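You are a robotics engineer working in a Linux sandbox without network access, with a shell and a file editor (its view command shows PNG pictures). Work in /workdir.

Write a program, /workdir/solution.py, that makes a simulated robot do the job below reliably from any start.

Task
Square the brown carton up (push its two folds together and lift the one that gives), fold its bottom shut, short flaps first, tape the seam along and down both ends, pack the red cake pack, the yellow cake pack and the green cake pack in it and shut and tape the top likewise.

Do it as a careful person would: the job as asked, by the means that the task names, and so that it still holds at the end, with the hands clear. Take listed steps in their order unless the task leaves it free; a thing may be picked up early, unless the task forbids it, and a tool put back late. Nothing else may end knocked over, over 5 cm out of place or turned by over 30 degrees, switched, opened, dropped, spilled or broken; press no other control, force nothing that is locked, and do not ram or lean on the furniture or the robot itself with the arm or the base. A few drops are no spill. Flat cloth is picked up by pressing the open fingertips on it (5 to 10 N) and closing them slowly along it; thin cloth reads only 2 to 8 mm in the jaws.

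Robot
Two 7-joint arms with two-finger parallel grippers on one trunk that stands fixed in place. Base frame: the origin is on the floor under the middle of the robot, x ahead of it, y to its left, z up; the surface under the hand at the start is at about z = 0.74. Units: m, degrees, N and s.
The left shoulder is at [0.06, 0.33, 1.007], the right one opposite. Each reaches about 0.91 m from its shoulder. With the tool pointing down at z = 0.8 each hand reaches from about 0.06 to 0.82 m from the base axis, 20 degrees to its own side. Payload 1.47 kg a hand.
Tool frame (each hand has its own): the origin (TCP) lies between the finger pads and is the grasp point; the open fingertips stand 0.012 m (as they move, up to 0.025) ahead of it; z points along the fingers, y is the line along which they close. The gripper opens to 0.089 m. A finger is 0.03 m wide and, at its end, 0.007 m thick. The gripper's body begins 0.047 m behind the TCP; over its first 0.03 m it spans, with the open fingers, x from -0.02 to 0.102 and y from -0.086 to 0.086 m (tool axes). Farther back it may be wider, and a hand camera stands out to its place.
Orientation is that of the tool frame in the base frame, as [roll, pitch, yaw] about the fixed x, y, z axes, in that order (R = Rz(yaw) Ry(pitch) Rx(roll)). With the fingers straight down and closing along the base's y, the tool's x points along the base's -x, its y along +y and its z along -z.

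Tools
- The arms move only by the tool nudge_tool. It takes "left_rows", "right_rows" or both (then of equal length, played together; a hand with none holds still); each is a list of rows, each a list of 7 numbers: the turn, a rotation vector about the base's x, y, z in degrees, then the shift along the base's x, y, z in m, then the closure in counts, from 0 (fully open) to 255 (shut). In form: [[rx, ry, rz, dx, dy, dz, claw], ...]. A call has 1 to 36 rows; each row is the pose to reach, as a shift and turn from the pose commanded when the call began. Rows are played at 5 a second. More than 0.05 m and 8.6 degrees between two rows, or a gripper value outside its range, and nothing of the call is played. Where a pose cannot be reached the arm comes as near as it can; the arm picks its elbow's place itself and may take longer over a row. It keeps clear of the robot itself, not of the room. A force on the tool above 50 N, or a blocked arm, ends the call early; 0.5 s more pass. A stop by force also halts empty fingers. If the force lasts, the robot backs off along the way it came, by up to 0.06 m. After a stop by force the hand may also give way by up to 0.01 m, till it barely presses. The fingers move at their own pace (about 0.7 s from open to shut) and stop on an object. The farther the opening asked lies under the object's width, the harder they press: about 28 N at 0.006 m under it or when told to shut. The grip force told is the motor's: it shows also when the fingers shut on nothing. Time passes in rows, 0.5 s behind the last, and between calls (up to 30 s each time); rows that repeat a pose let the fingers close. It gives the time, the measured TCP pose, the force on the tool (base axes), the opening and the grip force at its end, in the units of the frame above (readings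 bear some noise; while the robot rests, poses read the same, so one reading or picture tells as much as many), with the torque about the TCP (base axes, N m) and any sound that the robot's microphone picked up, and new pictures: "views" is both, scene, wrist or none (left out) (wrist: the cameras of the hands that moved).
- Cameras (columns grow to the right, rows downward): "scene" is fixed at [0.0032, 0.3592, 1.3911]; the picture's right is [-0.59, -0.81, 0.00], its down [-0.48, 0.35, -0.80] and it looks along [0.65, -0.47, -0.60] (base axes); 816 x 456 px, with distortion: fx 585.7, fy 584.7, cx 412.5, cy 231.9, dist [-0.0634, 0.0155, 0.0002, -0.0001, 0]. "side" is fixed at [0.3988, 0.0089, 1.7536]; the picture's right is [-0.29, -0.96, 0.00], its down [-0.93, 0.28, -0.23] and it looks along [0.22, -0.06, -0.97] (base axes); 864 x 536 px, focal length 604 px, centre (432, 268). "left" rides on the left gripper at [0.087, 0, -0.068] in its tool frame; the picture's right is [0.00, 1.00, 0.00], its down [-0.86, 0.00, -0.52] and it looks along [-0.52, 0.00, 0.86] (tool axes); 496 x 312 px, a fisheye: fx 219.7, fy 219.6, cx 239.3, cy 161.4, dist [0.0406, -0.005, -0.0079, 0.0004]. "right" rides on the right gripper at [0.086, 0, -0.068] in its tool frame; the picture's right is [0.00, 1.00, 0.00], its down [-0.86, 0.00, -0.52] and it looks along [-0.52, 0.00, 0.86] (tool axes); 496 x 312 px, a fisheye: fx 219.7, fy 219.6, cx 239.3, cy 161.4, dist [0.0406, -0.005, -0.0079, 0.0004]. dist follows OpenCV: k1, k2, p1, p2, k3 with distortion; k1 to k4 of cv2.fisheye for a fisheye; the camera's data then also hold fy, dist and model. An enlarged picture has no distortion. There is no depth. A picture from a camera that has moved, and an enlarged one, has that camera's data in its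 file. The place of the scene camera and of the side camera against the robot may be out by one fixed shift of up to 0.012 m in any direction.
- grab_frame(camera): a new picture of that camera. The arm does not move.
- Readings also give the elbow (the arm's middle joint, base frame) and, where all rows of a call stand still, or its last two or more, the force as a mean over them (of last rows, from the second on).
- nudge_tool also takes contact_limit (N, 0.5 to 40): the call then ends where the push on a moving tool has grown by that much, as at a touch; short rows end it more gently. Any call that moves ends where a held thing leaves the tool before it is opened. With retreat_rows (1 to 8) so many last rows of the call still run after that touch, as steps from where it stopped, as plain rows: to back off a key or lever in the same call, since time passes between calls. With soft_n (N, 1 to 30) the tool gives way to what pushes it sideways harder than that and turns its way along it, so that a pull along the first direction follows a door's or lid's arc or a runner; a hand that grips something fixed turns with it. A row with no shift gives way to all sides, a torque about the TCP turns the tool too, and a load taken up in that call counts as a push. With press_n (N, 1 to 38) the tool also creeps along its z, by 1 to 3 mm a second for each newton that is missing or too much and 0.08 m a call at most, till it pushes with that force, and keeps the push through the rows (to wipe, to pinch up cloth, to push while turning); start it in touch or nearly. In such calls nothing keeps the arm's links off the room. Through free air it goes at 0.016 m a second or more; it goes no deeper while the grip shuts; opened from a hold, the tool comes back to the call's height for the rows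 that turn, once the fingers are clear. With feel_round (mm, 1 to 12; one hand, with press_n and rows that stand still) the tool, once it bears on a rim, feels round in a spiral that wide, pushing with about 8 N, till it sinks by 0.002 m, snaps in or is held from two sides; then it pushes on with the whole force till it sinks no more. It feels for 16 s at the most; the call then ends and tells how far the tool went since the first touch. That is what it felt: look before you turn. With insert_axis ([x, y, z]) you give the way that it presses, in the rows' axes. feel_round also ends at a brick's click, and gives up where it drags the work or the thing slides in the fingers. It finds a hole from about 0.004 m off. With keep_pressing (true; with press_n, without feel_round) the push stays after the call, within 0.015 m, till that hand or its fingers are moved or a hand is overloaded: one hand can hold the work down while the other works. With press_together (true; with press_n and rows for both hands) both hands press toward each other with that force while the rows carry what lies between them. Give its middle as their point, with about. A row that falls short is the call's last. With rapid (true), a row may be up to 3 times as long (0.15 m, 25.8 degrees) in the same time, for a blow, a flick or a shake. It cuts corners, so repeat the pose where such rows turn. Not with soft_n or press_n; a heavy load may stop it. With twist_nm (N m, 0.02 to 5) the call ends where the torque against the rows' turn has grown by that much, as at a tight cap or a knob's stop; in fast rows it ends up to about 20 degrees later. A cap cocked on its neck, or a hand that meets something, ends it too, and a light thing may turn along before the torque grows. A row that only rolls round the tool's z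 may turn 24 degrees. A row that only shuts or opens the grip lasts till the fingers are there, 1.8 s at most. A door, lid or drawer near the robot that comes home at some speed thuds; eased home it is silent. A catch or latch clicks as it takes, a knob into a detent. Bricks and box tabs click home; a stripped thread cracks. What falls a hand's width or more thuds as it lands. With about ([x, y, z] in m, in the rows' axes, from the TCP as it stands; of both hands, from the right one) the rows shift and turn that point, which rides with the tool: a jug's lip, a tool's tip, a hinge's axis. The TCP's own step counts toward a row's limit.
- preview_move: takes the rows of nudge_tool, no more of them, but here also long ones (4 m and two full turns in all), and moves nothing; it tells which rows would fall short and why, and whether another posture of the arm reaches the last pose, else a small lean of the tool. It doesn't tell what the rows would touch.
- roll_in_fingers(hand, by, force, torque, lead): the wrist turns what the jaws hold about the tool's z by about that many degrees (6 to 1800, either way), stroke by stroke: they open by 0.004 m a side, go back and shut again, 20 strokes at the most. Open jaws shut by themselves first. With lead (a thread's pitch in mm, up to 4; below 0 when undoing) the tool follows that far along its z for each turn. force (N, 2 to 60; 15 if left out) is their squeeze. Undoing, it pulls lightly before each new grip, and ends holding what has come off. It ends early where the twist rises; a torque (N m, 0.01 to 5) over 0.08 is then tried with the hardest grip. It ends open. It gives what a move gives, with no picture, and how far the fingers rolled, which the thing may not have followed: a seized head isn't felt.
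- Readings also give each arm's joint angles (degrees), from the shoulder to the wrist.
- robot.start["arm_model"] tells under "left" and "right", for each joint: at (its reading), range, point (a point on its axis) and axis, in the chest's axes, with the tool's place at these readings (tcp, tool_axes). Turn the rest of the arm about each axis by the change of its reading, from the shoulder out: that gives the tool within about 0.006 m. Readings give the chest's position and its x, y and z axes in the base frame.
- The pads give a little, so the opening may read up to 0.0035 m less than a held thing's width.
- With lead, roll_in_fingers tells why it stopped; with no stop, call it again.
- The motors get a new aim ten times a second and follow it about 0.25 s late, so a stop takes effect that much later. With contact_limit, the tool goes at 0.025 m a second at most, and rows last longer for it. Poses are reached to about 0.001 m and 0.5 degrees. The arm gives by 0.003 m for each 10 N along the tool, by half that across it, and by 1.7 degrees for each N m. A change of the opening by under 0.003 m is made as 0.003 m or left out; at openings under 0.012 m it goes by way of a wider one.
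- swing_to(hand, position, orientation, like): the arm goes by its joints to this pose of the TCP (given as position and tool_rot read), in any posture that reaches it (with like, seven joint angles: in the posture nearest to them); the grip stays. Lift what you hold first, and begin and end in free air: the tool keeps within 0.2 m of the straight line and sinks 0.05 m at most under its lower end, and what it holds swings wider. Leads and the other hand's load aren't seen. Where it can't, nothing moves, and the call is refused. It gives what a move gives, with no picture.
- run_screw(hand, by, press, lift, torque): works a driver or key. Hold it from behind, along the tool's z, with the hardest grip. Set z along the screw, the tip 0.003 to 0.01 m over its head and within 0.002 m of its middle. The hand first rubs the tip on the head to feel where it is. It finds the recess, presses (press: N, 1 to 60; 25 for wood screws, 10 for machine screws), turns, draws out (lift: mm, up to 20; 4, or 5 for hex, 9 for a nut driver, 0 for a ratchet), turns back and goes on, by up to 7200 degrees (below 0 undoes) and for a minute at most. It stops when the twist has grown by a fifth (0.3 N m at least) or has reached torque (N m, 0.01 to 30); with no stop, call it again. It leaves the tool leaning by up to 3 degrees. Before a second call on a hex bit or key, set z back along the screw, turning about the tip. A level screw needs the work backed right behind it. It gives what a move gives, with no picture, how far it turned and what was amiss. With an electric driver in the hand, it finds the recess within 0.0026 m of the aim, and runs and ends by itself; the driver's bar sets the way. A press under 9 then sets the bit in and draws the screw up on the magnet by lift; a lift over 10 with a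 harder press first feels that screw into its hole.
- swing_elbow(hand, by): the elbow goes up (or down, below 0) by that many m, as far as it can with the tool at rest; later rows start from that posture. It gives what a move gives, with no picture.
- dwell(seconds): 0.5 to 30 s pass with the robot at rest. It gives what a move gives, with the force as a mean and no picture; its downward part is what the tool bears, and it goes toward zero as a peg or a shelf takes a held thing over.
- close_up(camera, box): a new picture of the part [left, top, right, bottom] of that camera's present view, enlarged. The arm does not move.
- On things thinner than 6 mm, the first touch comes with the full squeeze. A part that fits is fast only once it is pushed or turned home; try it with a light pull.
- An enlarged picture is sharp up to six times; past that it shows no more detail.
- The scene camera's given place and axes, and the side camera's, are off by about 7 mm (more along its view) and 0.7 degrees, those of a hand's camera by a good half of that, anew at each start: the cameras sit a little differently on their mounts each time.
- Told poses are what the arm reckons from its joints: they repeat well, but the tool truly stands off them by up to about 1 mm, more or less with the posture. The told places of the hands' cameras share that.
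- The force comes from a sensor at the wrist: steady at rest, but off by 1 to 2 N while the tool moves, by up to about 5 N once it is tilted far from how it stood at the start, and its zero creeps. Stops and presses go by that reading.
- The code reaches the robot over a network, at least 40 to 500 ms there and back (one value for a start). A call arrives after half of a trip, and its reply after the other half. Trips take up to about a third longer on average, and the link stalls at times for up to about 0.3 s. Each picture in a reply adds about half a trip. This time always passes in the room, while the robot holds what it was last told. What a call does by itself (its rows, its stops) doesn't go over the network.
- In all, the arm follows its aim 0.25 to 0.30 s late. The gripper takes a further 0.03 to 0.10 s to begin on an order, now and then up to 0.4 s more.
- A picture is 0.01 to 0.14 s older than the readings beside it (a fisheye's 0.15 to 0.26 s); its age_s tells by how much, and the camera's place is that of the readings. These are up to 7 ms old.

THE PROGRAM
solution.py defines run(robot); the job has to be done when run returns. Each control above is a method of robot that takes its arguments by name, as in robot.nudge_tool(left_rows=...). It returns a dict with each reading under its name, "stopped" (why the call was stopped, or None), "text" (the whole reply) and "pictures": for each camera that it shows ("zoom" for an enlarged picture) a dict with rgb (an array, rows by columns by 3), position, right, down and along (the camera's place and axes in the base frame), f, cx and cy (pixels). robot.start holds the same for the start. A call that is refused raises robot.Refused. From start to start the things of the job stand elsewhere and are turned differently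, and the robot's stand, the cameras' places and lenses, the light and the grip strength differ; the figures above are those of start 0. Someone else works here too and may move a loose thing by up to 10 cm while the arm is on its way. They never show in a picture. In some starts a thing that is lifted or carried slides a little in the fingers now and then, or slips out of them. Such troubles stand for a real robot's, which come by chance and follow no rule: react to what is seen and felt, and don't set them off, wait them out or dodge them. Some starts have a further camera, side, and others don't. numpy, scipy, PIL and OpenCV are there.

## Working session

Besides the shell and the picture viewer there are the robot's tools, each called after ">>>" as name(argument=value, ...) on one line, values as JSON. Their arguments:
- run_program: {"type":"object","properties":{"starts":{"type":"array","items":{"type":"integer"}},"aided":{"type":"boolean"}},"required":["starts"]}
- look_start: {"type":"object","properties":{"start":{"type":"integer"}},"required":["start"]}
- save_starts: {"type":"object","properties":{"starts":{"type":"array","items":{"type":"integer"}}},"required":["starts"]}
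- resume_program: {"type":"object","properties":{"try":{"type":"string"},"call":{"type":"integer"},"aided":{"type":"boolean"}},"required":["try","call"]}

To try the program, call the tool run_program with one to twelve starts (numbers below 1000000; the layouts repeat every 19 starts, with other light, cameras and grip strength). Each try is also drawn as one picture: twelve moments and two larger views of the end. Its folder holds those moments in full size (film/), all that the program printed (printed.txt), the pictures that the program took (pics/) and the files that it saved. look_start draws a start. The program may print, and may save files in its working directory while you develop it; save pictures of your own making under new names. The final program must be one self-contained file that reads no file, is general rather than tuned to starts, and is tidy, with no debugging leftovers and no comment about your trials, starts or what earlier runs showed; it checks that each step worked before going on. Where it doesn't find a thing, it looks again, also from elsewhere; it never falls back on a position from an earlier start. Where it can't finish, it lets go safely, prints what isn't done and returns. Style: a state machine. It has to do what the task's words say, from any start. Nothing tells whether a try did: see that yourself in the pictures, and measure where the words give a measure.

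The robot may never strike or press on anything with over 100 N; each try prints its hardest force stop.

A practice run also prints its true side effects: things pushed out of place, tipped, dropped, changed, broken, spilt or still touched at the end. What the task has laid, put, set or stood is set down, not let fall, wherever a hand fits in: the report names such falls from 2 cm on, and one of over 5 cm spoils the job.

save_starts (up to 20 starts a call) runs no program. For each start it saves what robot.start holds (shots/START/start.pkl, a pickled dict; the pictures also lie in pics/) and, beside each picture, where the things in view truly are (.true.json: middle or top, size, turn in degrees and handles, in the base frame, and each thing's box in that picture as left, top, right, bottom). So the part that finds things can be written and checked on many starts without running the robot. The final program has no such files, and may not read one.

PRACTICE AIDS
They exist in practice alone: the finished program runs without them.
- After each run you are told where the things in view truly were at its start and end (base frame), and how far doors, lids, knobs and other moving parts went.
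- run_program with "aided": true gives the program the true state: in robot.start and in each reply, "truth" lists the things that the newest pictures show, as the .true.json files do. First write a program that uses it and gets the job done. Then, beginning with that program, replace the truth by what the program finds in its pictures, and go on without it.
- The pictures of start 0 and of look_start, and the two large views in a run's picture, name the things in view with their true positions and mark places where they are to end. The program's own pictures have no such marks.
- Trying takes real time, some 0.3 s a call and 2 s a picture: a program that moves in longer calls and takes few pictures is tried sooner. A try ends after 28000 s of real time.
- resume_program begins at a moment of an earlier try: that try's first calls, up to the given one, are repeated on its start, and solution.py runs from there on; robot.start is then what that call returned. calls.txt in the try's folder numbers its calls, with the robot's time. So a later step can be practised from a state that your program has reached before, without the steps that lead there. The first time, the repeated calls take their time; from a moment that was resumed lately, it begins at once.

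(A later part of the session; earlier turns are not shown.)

```bash
cd /workdir && sed -n 500,1000p dev/f_job.py
```

```text
    def square(self):
        """Push the two folds together and lift the one that gives, then draw the walls over so that they stay up."""
        hands, (along, _) = self.hands, self.carton.level_axes()
        flat = self.carton.numbers[3] < 10
        begin = 0 if flat else self.carton.numbers[3]
        angles = np.linspace(max(begin, 15), 90, 16)

        def at_fold(hand, angle, inward=None, height=0.0):
            inward = np.interp(angle, [10, 20, 30, 45, 60], [1, 0.8, 0.55, 0.25, 0.15]) if inward is None else inward
            if hand == 'left':
                R = frame(lean(-along, np.interp(angle, [55, 90], [7, 22])), -along)
                return edge_at(self.lying_point(-LENGTH / 2 + 0.013 * inward, np.interp(angle, [55, 90], [0.002, 0.024]) + height), R, -1, 140)
            R = frame(lean(along, np.interp(angle, [10, 45, 90], [12, 20, 25])), -along)
            return edge_at(self.lying_point(LENGTH / 2 + WIDTH * cos(angle) - 0.01 * inward, 0.002 + WIDTH * sin(angle) + height), R, 1, 140)

        on_top = frame(lean(-along, 33), -along)
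        over = [shifted(at_fold('left', 90), -0.03 * along + 0.02 * Z), shifted(self.top_wall_pose(on_top, 93, 0.03), -0.13 * along),
                self.top_wall_pose(on_top, 93, 0.03), self.top_wall_pose(on_top, 93, 0.005)]
        ways = {}
        for hand, then in (('left', over + [self.top_wall_pose(on_top, 135, 0)]), ('right', [])):
            poses = [at_fold(hand, begin, -0.7, 0.09), at_fold(hand, begin, -0.7, 0.01), *(at_fold(hand, a) for a in angles[::5]), *then]
            ways[hand] = hands.plan(hand, [()], lambda: poses, self.room(self.carton), seeds=80)
        self.approach(**ways)
        self.confirm(self.carton, *HANDS)
        hands.move(0.1, **{h: ways[h].poses[1:2] for h in HANDS})
        zero = hands.force('right')
        if flat:
            for hand in HANDS:
                require(hands.shift(hand, -0.02 * Z, 0.01, touch=3), 'the table is not felt beside the fold')
            left, right = (shifted(hands.aim[h], z * Z) for h, z in zip(HANDS, (0.0003, 0.003)))
            hands.move(0.02, left=[shifted(left, s * along) for s in (0, 0.009, 0.015, 0.024)],
                       right=[shifted(right, z * Z - s * along) for s, z in ((0, 0), (0.007, 0), (0.011, 0), (0.018, 0.02))])
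            require(hands.push('right', -along, zero) > 2, 'the folds are not felt between the hands')
        else:
            hands.move(0.03, left=[at_fold('left', begin, -0.7)], right=[at_fold('right', begin, -0.7, -0.004)])
        hands.move(0.08, **{h: [at_fold(h, a) for a in angles[:5]] for h in HANDS})
        require(1 < hands.push('right', -along, zero) < 18, 'the fold does not give')
        hands.move(0.08, **{h: [at_fold(h, a) for a in angles[5:]] for h in HANDS})
        hands.move(0.12, left=over)
        hands.press('left', -Z, 4, hands.force('left'))
        hands.move(0.1, right=[shifted(hands.aim['right'], s * along + z * Z) for s, z in ((0.005, 0.005), (0.01, 0.01), (0.11, 0.09))])
        self.shear(on_top, 93, 133, 4)
        self.carton = Carton(False, False, *self.carton.numbers[:3], 82, give=(20, 2))
        return 'true_up'

    def true_up(self):
        """Draw the walls over, one way or the other, till they rest at right angles."""
        hands, carton = self.hands, self.carton
        self.look(carton)
        angle, (along, _) = carton.numbers[3], carton.level_axes()
        if abs(angle - 90) < 2.5 + 0.7 * self.count['shears']:
            return 'turn_over'
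        self.count['shears'] += 1
        end, x = (135, -0.03) if angle < 90 else (62, 0.03)

        def make(facing, tilt):
            out = turn(Z, facing) @ -along
            R = frame(lean(out, tilt), out)
            return [self.top_wall_pose(R, a, z, x) for a, z in ((angle, 0.05), (angle, 0.005), (90, 0), (end, 0))]

        way = hands.plan('left', itertools.product((0, -25, 25, 50), (20, 33, 45)), make, self.room(carton),
                         [self.sheared(a) for a in (angle, angle, 90, end)])
        self.approach(left=way)
        self.confirm(carton, 'left')
        hands.move(0.08, left=way.poses[1:2])
        hands.press('left', -Z, 4, hands.force('left'))
        self.shear(way.poses[0].R, angle, end, min(3 * self.count['shears'] ** 2, 30) if end > 90 else 1, x)
        carton.numbers[3] = 90
        return 'true_up'

    # ------------------------------------------------------------------------------------------ turning over

    def carry(self, after, tip):
        """Take the carton between both hands by its end walls, tip its top away by that angle, and set it down."""
        hands, carton = self.hands, self.carton
        along, boxes, begin, end = carton.level_axes()[0], carton.boxes(), carton.middle(), after.middle()
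        high, lift = (TABLE + 0.175, 0.02) if tip else (begin[2] + 0.006, 0.004)

        def stage(f, z):
            spin = turn(Z, f * (after.numbers[2] - carton.numbers[2])) @ turn(along, -tip * f)
            return np.array([*(begin + f * (end - begin))[:2], z]), spin

        stages = [(stage(0, begin[2]), gap) for gap in (0.045, 0.012, -0.005)]
        stages += [(stage(f, np.interp(f, [0, 0.3, 0.7, 1], [begin[2] + lift, high, high, end[2] + lift + 0.005])), -0.005)
                   for f in (0, 0.1, 0.2, 0.3, 0.5, 0.7, 0.8, 0.9, 1)]
        stages += [(stage(1, end[2] + z), gap) for z, gap in ((0.008, -0.005), (-0.001, -0.005), (-0.001, 0.012), (0.01, 0.045))]
        near = [placed(boxes, spin, at - spin @ begin) for (at, spin), _ in stages]
        ways = {}
        for hand, out in zip(HANDS, (-along, along)):
            def make(raised, begun, side):
                up = turn(along, begun) @ Z
                R = frame(-out * cos(raised) - up * sin(raised), side * up)
                grip = edge_at(out * (LENGTH / 2 + BOARD) + 0.008 * up, R, side, 85)
                return [Pose(at + spin @ (grip.p + gap * out), spin @ R, 85) for (at, spin), gap in stages]

            options = itertools.product((25, 35, 45, 55, 63), (15, 30, 45, 60, 70, 80) if tip else (-20, 0, 20), (-1, 1))
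            ways[hand] = hands.plan(hand, options, make, self.room(carton), near)
        self.approach(**ways)
        self.confirm(carton, *HANDS)

        def both(speed, part):
            hands.move(speed, **{h: ways[h].poses[part] for h in HANDS})

        def squeeze(along):
            return hands.push('left', along, zeros['left']) + hands.push('right', -along, zeros['right'])

        both(0.1, slice(1, 2))
        zeros = {h: hands.force(h) for h in HANDS}
        both(0.03, slice(2, 3))
        require(squeeze(along) > 5, 'the carton is not felt between the hands')
        self.carton, self.former = after, [carton]
        both(0.09, slice(3, -3))
        require(squeeze(after.level_axes()[0]) > 5, 'the carton has left the hands')
        self.former = []
        both(0.02, slice(-3, -2))
        both(0.03, slice(-2, -1))
        both(0.1, slice(-1, None))

    def turn_over(self):
        """A quarter turn: first to stand bottom up, then to lie on its side again, and at last to stand upright."""
        carton, (x, y, yaw) = self.carton, self.work_spot()
        if carton.standing:
            self.carry(Carton(False, False, x, y, yaw - 15, carton.numbers[3], (90,) * 4, give=(2, 2)), 90)
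            self.look(self.carton)
            return 'turn_over'
        self.carry(Carton(True, carton.is_shut(), x, y, yaw, 180 - carton.numbers[3]), 90)
        return 'spread_flaps' if carton.is_shut() else 'fold_short'

    # ------------------------------------------------------------------------------------------ flaps

    def expect(self, flaps, give):
        """Note the angles at which the flaps should be now, and by how much they may be off."""
        self.carton = Carton(True, self.carton.other_end_shut, *self.carton.numbers[:4], flaps, (2, give))

    def fold_short(self):
        """Push both short flaps in at once, well past level, so that they stay low."""
        hands, carton = self.hands, self.carton
        self.look(carton)
        along, across = carton.level_axes()
        headroom = carton.hinge(LEFT)[0][2] - max([TABLE, *(corners(p.boxes())[:, 2].max() for p in self.contents())])
        first = min(carton.numbers[4:6].min(), 0) - 18
        deepest = 90 + np.degrees(np.arcsin(min((headroom - 0.008) / FLAP, sin(34))))
        angles = (first, 0, 30, 60, 90, deepest)

        def path(hand, angles, early, late, nearer, facing):
            flap, out = (LEFT, -along) if hand == 'left' else (RIGHT, along)
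            return [flap_pose(carton, flap, a, frame(lean(out, np.interp(a, [60, 130], [early, late]), -across, nearer),
                                                     turn(Z, facing) @ out), 225) for a in angles]

        ways = hands.pair(*(hands.plans(hand, itertools.product((20, 35), (10, 20, 30), (0, 15, 30), (0, -40, 40, -80, 80)),
                                        lambda *option: path(hand, angles, *option), self.room(carton),
                                        [carton.folded(a + 8) for a in angles]) for hand in HANDS))
        paths = {h: path(h, np.linspace(first, deepest, 15), *ways[h].option) for h in HANDS}
        self.approach(**ways)
        self.confirm(carton, *HANDS)
        zeros = {h: hands.force(h) for h in HANDS}
        hands.move(0.08, **paths)
        hands.wait(6)
        felt = [np.linalg.norm(hands.force(h) - zeros[h]) for h in HANDS]
        hands.move(0.1, **{h: [*paths[h][-2:5:-1], shifted(paths[h][6], 0.07 * Z)] for h in HANDS})
        self.expect((65, 65, *carton.numbers[6:]), (8, 8, 4, 4))
        require(min(felt) > 1.2, 'a short flap was not felt')
        return 'fold_long'

    def fold_long(self):
        """The right hand holds the short flaps down while the left folds the near flap; then it folds the far one."""
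        hands, carton = self.hands, self.carton
        self.look(carton)
        (along, across), room = carton.level_axes(), self.room(carton)
        hinges = (carton.hinge(LEFT)[0] + carton.hinge(RIGHT)[0]) / 2

        def crosswise(z, toward):
            return frame(z, np.cross(along, z) * np.sign(np.cross(along, z) @ toward))

        def hold(right, far, side, offset):
            R = crosswise(lean(along, right, across, far), side * across)
            p = hinges + offset * across + Z * (0.004 - 0.05 * sin(right)) - R[:, 2] * fingertip(0)
            return [Pose(p - back * R[:, 2], R, 0) for back in (0.11, 0.05, -0.008)]

        swung = [carton.folded(115, a)[8 + NEAR] for a in (30, 60, 90)]
        holders = hands.plans('right', itertools.product((0, 8), (-8, 0, 8, 16), (-1, 1), (0.025, 0.035, 0.045)), hold, room,
                              [carton.folded(115)] * 2 + [[*carton.folded(115), *swung]])
        begin = carton.numbers[4 + NEAR]
        by_edge = not carton.other_end_shut
        angles = np.linspace(begin if by_edge else begin - 15, 90, 11)

        def fold_near(nearer, left, aside):
            R, (hinge, inward) = crosswise(lean(-across, nearer, -along, left), -across), carton.hinge(NEAR)
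            poses = [flap_pose(carton, NEAR, a, R, 255, aside=aside) for a in angles]
            if by_edge:
                for k, a in enumerate(angles):
                    edge = hinge + aside * along + (Z * cos(a) + inward * sin(a)) * (FLAP - np.interp(a, [25, 45], [0.004, 0.002]))
                    poses[k] = shifted(poses[k], np.interp(a, [40, 65], [1, 0]) * (edge - R[:, 2] * fingertip(255) - poses[k].p))
            return [shifted(poses[0], 0.03 * Z), *poses]

        folders = hands.plans('left', itertools.product((20, 30, 40), (0, 10, 20, 30, 40), (0, -0.02)), fold_near, room,
                              [carton.folded(100, max(a, begin) + 3) for a in (begin, *angles)])
        folder, holder = hands.pair(folders, holders).values()
        far_angles = np.linspace(carton.numbers[4 + FAR] - 15, 90, 9)

        def fold_far(farther, right, facing):
            R = frame(lean(across, farther, along, right), turn(Z, facing) @ across)
            return [flap_pose(carton, FAR, a, R, 225, aside=folder.option[2]) for a in far_angles]

        closer = hands.plan('right', itertools.product((0, 10, 20), (0, 15, 30), (0, -45, -90, -135, 45)), fold_far, room,
                            [carton.folded(90, 90, max(a, far_angles[0] + 15) + 5) for a in far_angles], [folder.balls[-1]] * 9)
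        self.approach(left=folder, right=holder)
        self.confirm(carton, *HANDS)
        zeros = {h: hands.force(h) for h in HANDS}
        hands.move(0.08, right=holder.poses[1:])
        require(hands.push('right', -Z, zeros['right']) > 1.2, 'the short flaps are not felt under the right hand')
        hands.move(0.05, left=folder.poses[1:])
        hands.move(0.1, right=holder.poses[1::-1])
        hands.press('left', -Z, 9, zeros['left'])
        hands.travel('right', closer, [*room, *carton.folded(90, 90)])
        zeros['right'] = hands.force('right')
        hands.move(0.06, right=closer.poses[1:])
        hands.press('right', -Z, 7, zeros['right'])
        hands.wait(10)
        hands.move(0.1, **{h: [shifted(hands.aim[h], z * Z + c * s * across) for z, c in ((0.04, 0.015), (0.08, 0.05), (0.12, 0.06))]
                           for h, s in zip(HANDS, (-1, 1))})
        self.expect((87, 87, 50, 50), (2, 2, 15, 15))
        return 'take_gun'

    # ------------------------------------------------------------------------------------------ taping

    def firm_grip(self):
        """The grip that has the gun's handle in the jaws and the palm behind it."""
        return Held(self.gun, 'right', [-0.075, -0.0175, 0.03], 48)

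    def gun_grasps(self):
        held, gun = self.firm_grip(), self.gun
        return self.hands.plans('right', [()], lambda: [held.hand_for(*gun.pose(), 60, z) for z in (0.1, 0.055, 0, 0.02, 0.045)],
                                self.room(gun), seeds=80)

    def seam_way(self, held):
        """The best way for the gun along the seam; the more it is raked at the first wall, the better it presses."""
        ways = self.hands.plans('right', [(112,), (100,), (88,)], lambda rake: Seam(self.carton, held, rake).route(),
                                self.room(self.carton, self.gun), seeds=80)
        require(ways, 'the gun has no clear way along the seam')
        return max(ways, key=lambda way: way.score + 0.03 * way.option[0])

    def take_gun(self):
        """Take the gun in a posture from which it can be carried low to the carton."""
        hands, held = self.hands, self.firm_grip()
        self.look(self.carton)
        require(self.carton.numbers[6:].min() > 25, 'a long flap stands up again')
        self.look(self.gun, ['right'], (60, 90, 120, 150))
        ways = self.gun_grasps()
        with hands.laden('right', held.balls()):
            way = hands.handiest('right', ways, self.seam_way(held).postures[0], self.room(self.gun), -1)
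        self.pick_up(held, way, 255)
        return 'tape'

    def lay(self, seam, stations, inward, zero):
        """Roll the tape on from the first of these stations to the last; again and harder if it is not heard to unroll."""
        hands = self.hands
        while True:
            hands.heard = ''
            hands.press('right', inward, self.roller_force, zero, seam.give(stations[0], inward))
            for last, station in zip(stations, stations[1:]):
                give = seam.give(station, inward)
                depth = (hands.aim['right'].p - seam.pose(last).p) @ inward + self.roller_force * (give - seam.give(last, inward))
                hands.move(0.035, right=[shifted(seam.pose(station), depth * inward)])
                hands.press('right', inward, self.roller_force, zero, give)
            if 'rip' in hands.heard or self.roller_force > 8:
                return
            self.roller_force += 1
            hands.move(0.05, right=[shifted(seam.pose(station), -0.004 * inward) for station in stations[::-1]])

    def tape(self):
        """One strip: up the right wall, along the seam and down the left wall, while the left hand holds the flaps."""
        hands, carton = self.hands, self.carton
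        across, room, shut = carton.level_axes()[1], self.room(carton), carton.folded(90, 90, 90)
        self.feel()
        way = self.seam_way(self.held)
        seam = Seam(carton, self.held, *way.option)
        ahead = seam.ahead

        def pin(s, toward, tilt, facing):
            out = turn(Z, toward) @ ahead
            R = frame(lean(out, tilt), turn(Z, facing) @ out)
            return [tips_on(seam.point(s, z) + (0.05 + z / 3) * across, Z, R, 225) for z in (0.04, 0.004, 0)]

        def straddle(s, tilt, side):
            R = frame(lean(ahead, tilt), side * ahead)
            return [tips_on(seam.point(s, z), Z, R, claw) for z, claw in ((0.1, 0), (0.05, 20), (0.02, 95), (0, 95))]

        second = hands.plan('left', itertools.product((-0.03, 0, 0.03, 0.06), (-40, -55, -70, -90), (25, 38, 50), (0, 180)),
                            pin, room, [shut] * 3, [np.vstack(way.balls[6:])] * 3)
        first = hands.plan('left', itertools.product((0.06, 0.075), (25, 35, 45), (-1, 1)), straddle, room,
                           [carton.folded(90, a, a) for a in (50, 50, 75, 90)], [np.vstack(way.balls[:7])] * 4, second.postures[0])
        self.approach(left=first, right=way)
        self.confirm(carton, 'left')
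        self.feel()
        zero = hands.force('left')
        hands.move(0.06, left=first.poses[1:])
        hands.press('left', -Z, 20, zero)

        hands.move(0.08, right=[*seam.route()[:2], seam.pose(seam.up[0], -0.004)])
        self.lay(seam, seam.up, ahead, hands.force('right'))
        hands.move(0.04, right=[seam.pose(seam.up[1], -0.002), seam.pose(seam.up[1], 0, 0.017), seam.pose(seam.over[0], -0.007, 0.004),
                                seam.pose(seam.over[0], 0, 0.004)])
        zero = hands.force('right')
        self.lay(seam, seam.over[:3], -Z, zero)
        hands.shift('left', 0.05 * Z + 0.02 * ahead, 0.06)
        hands.travel('left', second, [*room, *shut])
        hands.move(0.06, left=second.poses[1:2])
        hands.press('left', -Z, 20, hands.force('left'))
        self.lay(seam, seam.over[2:], -Z, zero)
        hands.move(0.04, right=[seam.pose(seam.over[-1], 0.012, 0.002), seam.pose(seam.down[0], 0.003, 0.016), seam.pose(seam.down[0], 0.004)])
        self.lay(seam, seam.down, -ahead, hands.force('right'))
        hands.heard = ''
        hands.move(0.05, right=[seam.pose(seam.down[1], 0.005), *seam.route()[-2:]])
        for extra in (0.13, 0.16):
            if 'snap' not in hands.heard:
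                hands.move(0.05, right=[seam.pose(seam.down[1], 0.05, extra)])
        hands.move(0.08, left=second.poses[:1])
        self.expect((90,) * 4, (1, 1, 8, 8))
        return 'return_gun'

    def return_gun(self):
        self.park('left')
        self.put_back()
        return 'check_tape'

    def check_tape(self):
        """The flaps have to lie flat, with tape all along the seam and down both end walls; else another strip follows."""
        carton, along = self.carton, self.carton.level_axes()[0]
        self.watch(tilts=(20, 30), left=(carton.middle(), bearing(-along) + np.array([-15, 0, 15])),
                   right=(carton.middle(), -bearing(along) + np.array([0, 20, 40])))
        views = self.views(*HANDS)
        sighting = self.sight(views, carton)
        require(sighting.found() and sighting.is_shut(), 'the carton is not seen shut')
        carton.become(sighting)
        (along, across), top = carton.level_axes(), carton.middle() + (LONG_HINGE + BOARD / 2) * Z
        seam = top + np.linspace(-0.096, 0.096, 12)[:, None] * along
        taped = [*np.any([view.shows_tape(seam, across) for view in views], axis=0)]
        for view, out in zip(views, (-along, along)):
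            taped += [*view.shows_tape(top + (LENGTH / 2 + BOARD) * out - np.array([[0.016], [0.028], [0.04]]) * Z, across)]
        print('taped', np.array(taped, int))
        self.count['strips', self.ends_taped] += 1
        if not all(taped) and self.count['strips', self.ends_taped] < 3:
            self.roller_force = min(self.roller_force + 1, 8.5)
            return 'take_gun'
        if not all(taped):
            print('Not done: the tape is not seen to stick all along its way')
        self.ends_taped = 1 + carton.other_end_shut
        return 'done' if carton.other_end_shut else 'turn_over'

    # ------------------------------------------------------------------------------------------ packing

    def spread_flaps(self):
        """Bend both long flaps outward, so that the hand and its camera fit in between them."""
        hands, carton = self.hands, self.carton
        self.look(carton)
        if carton.numbers[6:].max() < -15 or self.count['spreads'] >= 3:
            return 'check_packs'
        self.count['spreads'] += 1
        along, across = carton.level_axes()

        def plans(hand, flap, out, side):
            begin = carton.numbers[4 + flap]
            angles = np.linspace(begin + 12, -45 - 8 * self.count['spreads'], 7)

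            def make(early, late, sideways, facing):
                poses = [flap_pose(carton, flap, a, frame(lean(out, np.interp(a, [-55, 10], [late, early]), side, sideways),
                                                          turn(Z, facing) @ out), 255, -1, 0.012 * side @ along) for a in angles]
                return [shifted(poses[0], 0.06 * Z), *poses]

            return hands.plans(hand, itertools.product((-8, 0), (0, 15), (15, 25, 35), (0, -45, 45, -90, 90)), make,
                               self.room(carton), [carton.folded(0, min(a, begin), min(a, begin)) for a in (begin, *angles)])

        ways = hands.pair(plans('left', NEAR, -across, -along), plans('right', FAR, across, along))
        self.approach(**ways)
        self.confirm(carton, *HANDS)
        hands.move(0.06, **{h: ways[h].poses[1:] for h in HANDS})
        hands.wait(2)
        hands.move(0.06, **{h: ways[h].poses[-2::-1] for h in HANDS})
        self.expect((*carton.numbers[4:6], -24, -24), (4, 4, 12, 12))
        return 'spread_flaps'

    def contents(self):
        return [pack for pack in self.packs if pack.colour in self.packed]

    def note_pack(self, pack):
        """Note whether a pack lies in the carton, and where."""
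        along, across = (axis @ (pack.middle() - self.carton.middle()) for axis in self.carton.level_axes())
        self.packed.pop(pack.colour, None)
        if abs(along) < LENGTH / 2 and abs(across) < WIDTH / 2:
            self.packed[pack.colour] = along
        pack.floor = 2 * BOARD * (pack.colour in self.packed)

    def in_the_way(self):
        """The packs in the carton that leave too little room in its middle, each with the end (-1, 1) that it belongs at."""
        packs = sorted(self.contents(), key=lambda pack: self.packed[pack.colour])
        ends = (-1, 1) if len(packs) == 2 else [np.sign(s) for s in self.packed.values()]
        return [(pack, end) for pack, end in zip(packs, ends) if end * self.packed[pack.colour] - pack.size[1] / 2 < 0.0435]

    def check_packs(self):
        """See how the packs lie in the carton."""
        carton = self.carton
        views = self.look(carton, tilts=(0, 8))
        for pack in self.contents():
            place = carton.middle() + self.packed[pack.colour] * carton.level_axes()[0]
            pack.numbers = np.array([*place[:2], carton.numbers[2] + 90])
        for pack in self.contents():
            sighting = self.sight(views, pack)
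            if sighting.found():
                pack.become(sighting)
            elif not pack.looks_right(views):
                self.look(pack, any_shape=True)
            self.note_pack(pack)
        if len(self.packed) == len(self.packs):
            return 'fold_short'
        return 'push_pack' if self.in_the_way() and self.count['pushes', len(self.packed)] < 3 else 'pack'

    def push_pack(self):
        """One hand pushes a pack to its end of the carton with shut fingers, while the other backs that wall."""
        hands, carton, (pack, end) = self.hands, self.carton, self.in_the_way()[0]
        self.count['pushes', len(self.packed)] += 1
        (along, across), here, room = carton.level_axes(), self.packed[pack.colour], self.room(carton)
        out, (pusher, backer) = end * along, HANDS[::int(end)]
        askew = abs(wrap(pack.numbers[2] - carton.numbers[2] + 90, 180))
        behind = min([pack.size[1] / 2 + 0.021 + 0.0003 * askew,
                      *(abs(s - here) / 2 for s in self.packed.values() if s != here)])
        stroke = LENGTH / 2 - pack.size[1] - 0.002 + behind - end * here

        def push(side, pitch):
            R = frame(lean(-side * across, pitch), side * across)
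            tips = pack.middle() + 0.004 * Z - behind * out - R[:, 2] * fingertip(255)
            return [Pose(tips + s * out + z * Z, R, 255) for s, z in ((0, 0.19), (0, 0.035), (0, 0), (stroke, 0))]

        def back(raised, side, aside):
            R = frame(-out * cos(raised) - Z * sin(raised), side * Z)
            wall = carton.middle() + (LENGTH / 2 + BOARD) * out + aside * across
            return [edge_at(wall + gap * out + z * Z, R, side, 85) for gap, z in ((0.045, 0.03), (0.002, 0))]

        ways = {pusher: hands.plans(pusher, itertools.product((-1, 1), (5, 11, 17, 24)), push, room, [carton.boxes()] * 4),
                backer: hands.plans(backer, itertools.product((25, 35, 45, 55), (-1, 1), (0, -0.02, 0.02)), back, room,
                                    [carton.boxes()] * 2)}
        ways = hands.pair(ways['left'], ways['right'])
        self.approach(**ways)
        self.confirm(carton, *HANDS)
        hands.move(0.08, **{h: ways[h].poses[1:2] for h in HANDS})
        above, _, beside, pushed = ways[pusher].poses
        require(not hands.move(0.03, touch=5, **{pusher: [beside]}), f'the fingers do not go down beside the {pack.name}')
        hands.move(0.03, touch=5, **{pusher: [pushed]})
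        hands.move(0.08, **{pusher: [shifted(hands.aim[pusher], z * Z - 0.025 * out) for z in (0, 0.19)],
                            backer: ways[backer].poses[:1]})
        self.packed[pack.colour] = end * (LENGTH - pack.size[1]) / 2
        return 'check_packs'

    def pack(self):
        """Put the next pack into the carton, crosswise and near to its middle."""
        hands, carton = self.hands, self.carton
        pack = next(pack for pack in self.packs if pack.colour not in self.packed)
        self.look(pack, ['left'], (60, 90, 120, 150))
        places = list(self.packed.values())
        s = np.mean(places) if len(places) == 2 else -0.018 if sum(places) > 0 else 0.018
        floor = carton.middle() + s * carton.level_axes()[0] - (SHORT_HINGE - BOARD / 2) * Z
        wide, opened, closed = (claw_for(pack.size[1] + gap) for gap in (0.024, 0.01, -0.004))

        def grasp(pitch, offset):
            return Held(pack, 'left', [offset, 0, pack.size[2] - 0.003], pitch)

        def way_in(held, side, claw):
            return [held.hand_for(turn(Z, carton.numbers[2] + side * 90), floor, claw, z) for z in (0.2, 0.13, 0.07, 0.012, 0)]

        place = hands.plan('left', itertools.product((-1, 1), (12, 18, 24), (0, -0.012, 0.012)),
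                           lambda side, *how: way_in(grasp(*how), side, opened),
                           self.room(carton, pack), [carton.boxes()] * 5)
        side, held = place.option[0], grasp(*place.option[1:])
        picks = hands.plans('left', [(0,), (180,)], lambda spin: [
            held.hand_for(turn(Z, pack.numbers[2] + spin), pack.pose()[1], wide, z) for z in (0.09, 0.04, 0, 0.02, 0.05)],
            self.room(pack), seeds=60)
        if not picks:
            self.slide_pack(pack, lambda body: shortfall(0.58 - self.reach('left', body.mean(1)), 0)
                            + shortfall(distance(body, self.others(pack)).min(1), 0.06))
            return 'pack'
        pack.numbers[2] += picks[0].option[0]
        self.pick_up(held, picks[0], closed)
        self.approach(left=place._replace(poses=way_in(held, side, closed)))
        self.confirm(carton, *HANDS)
        self.feel()
        above, *_, down = way_in(held, side, closed)
        hands.move(0.06, left=[above])
        touched = hands.move(0.03, touch=3.5, left=[shifted(down, -0.012 * Z)])
        require(touched and hands.aim['left'].p[2] < down.p[2] + 0.012, f'the {pack.name} does not come to rest on the floor')
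        self.unload(turn(Z, carton.numbers[2] + 90), floor)
        self.packed[pack.colour], pack.floor = s, 2 * BOARD
        hands.grip('left', opened)
        hands.move(0.08, left=[above._replace(claw=opened)])
        return 'check_packs'


def run(robot):
    Job(robot).run()
```

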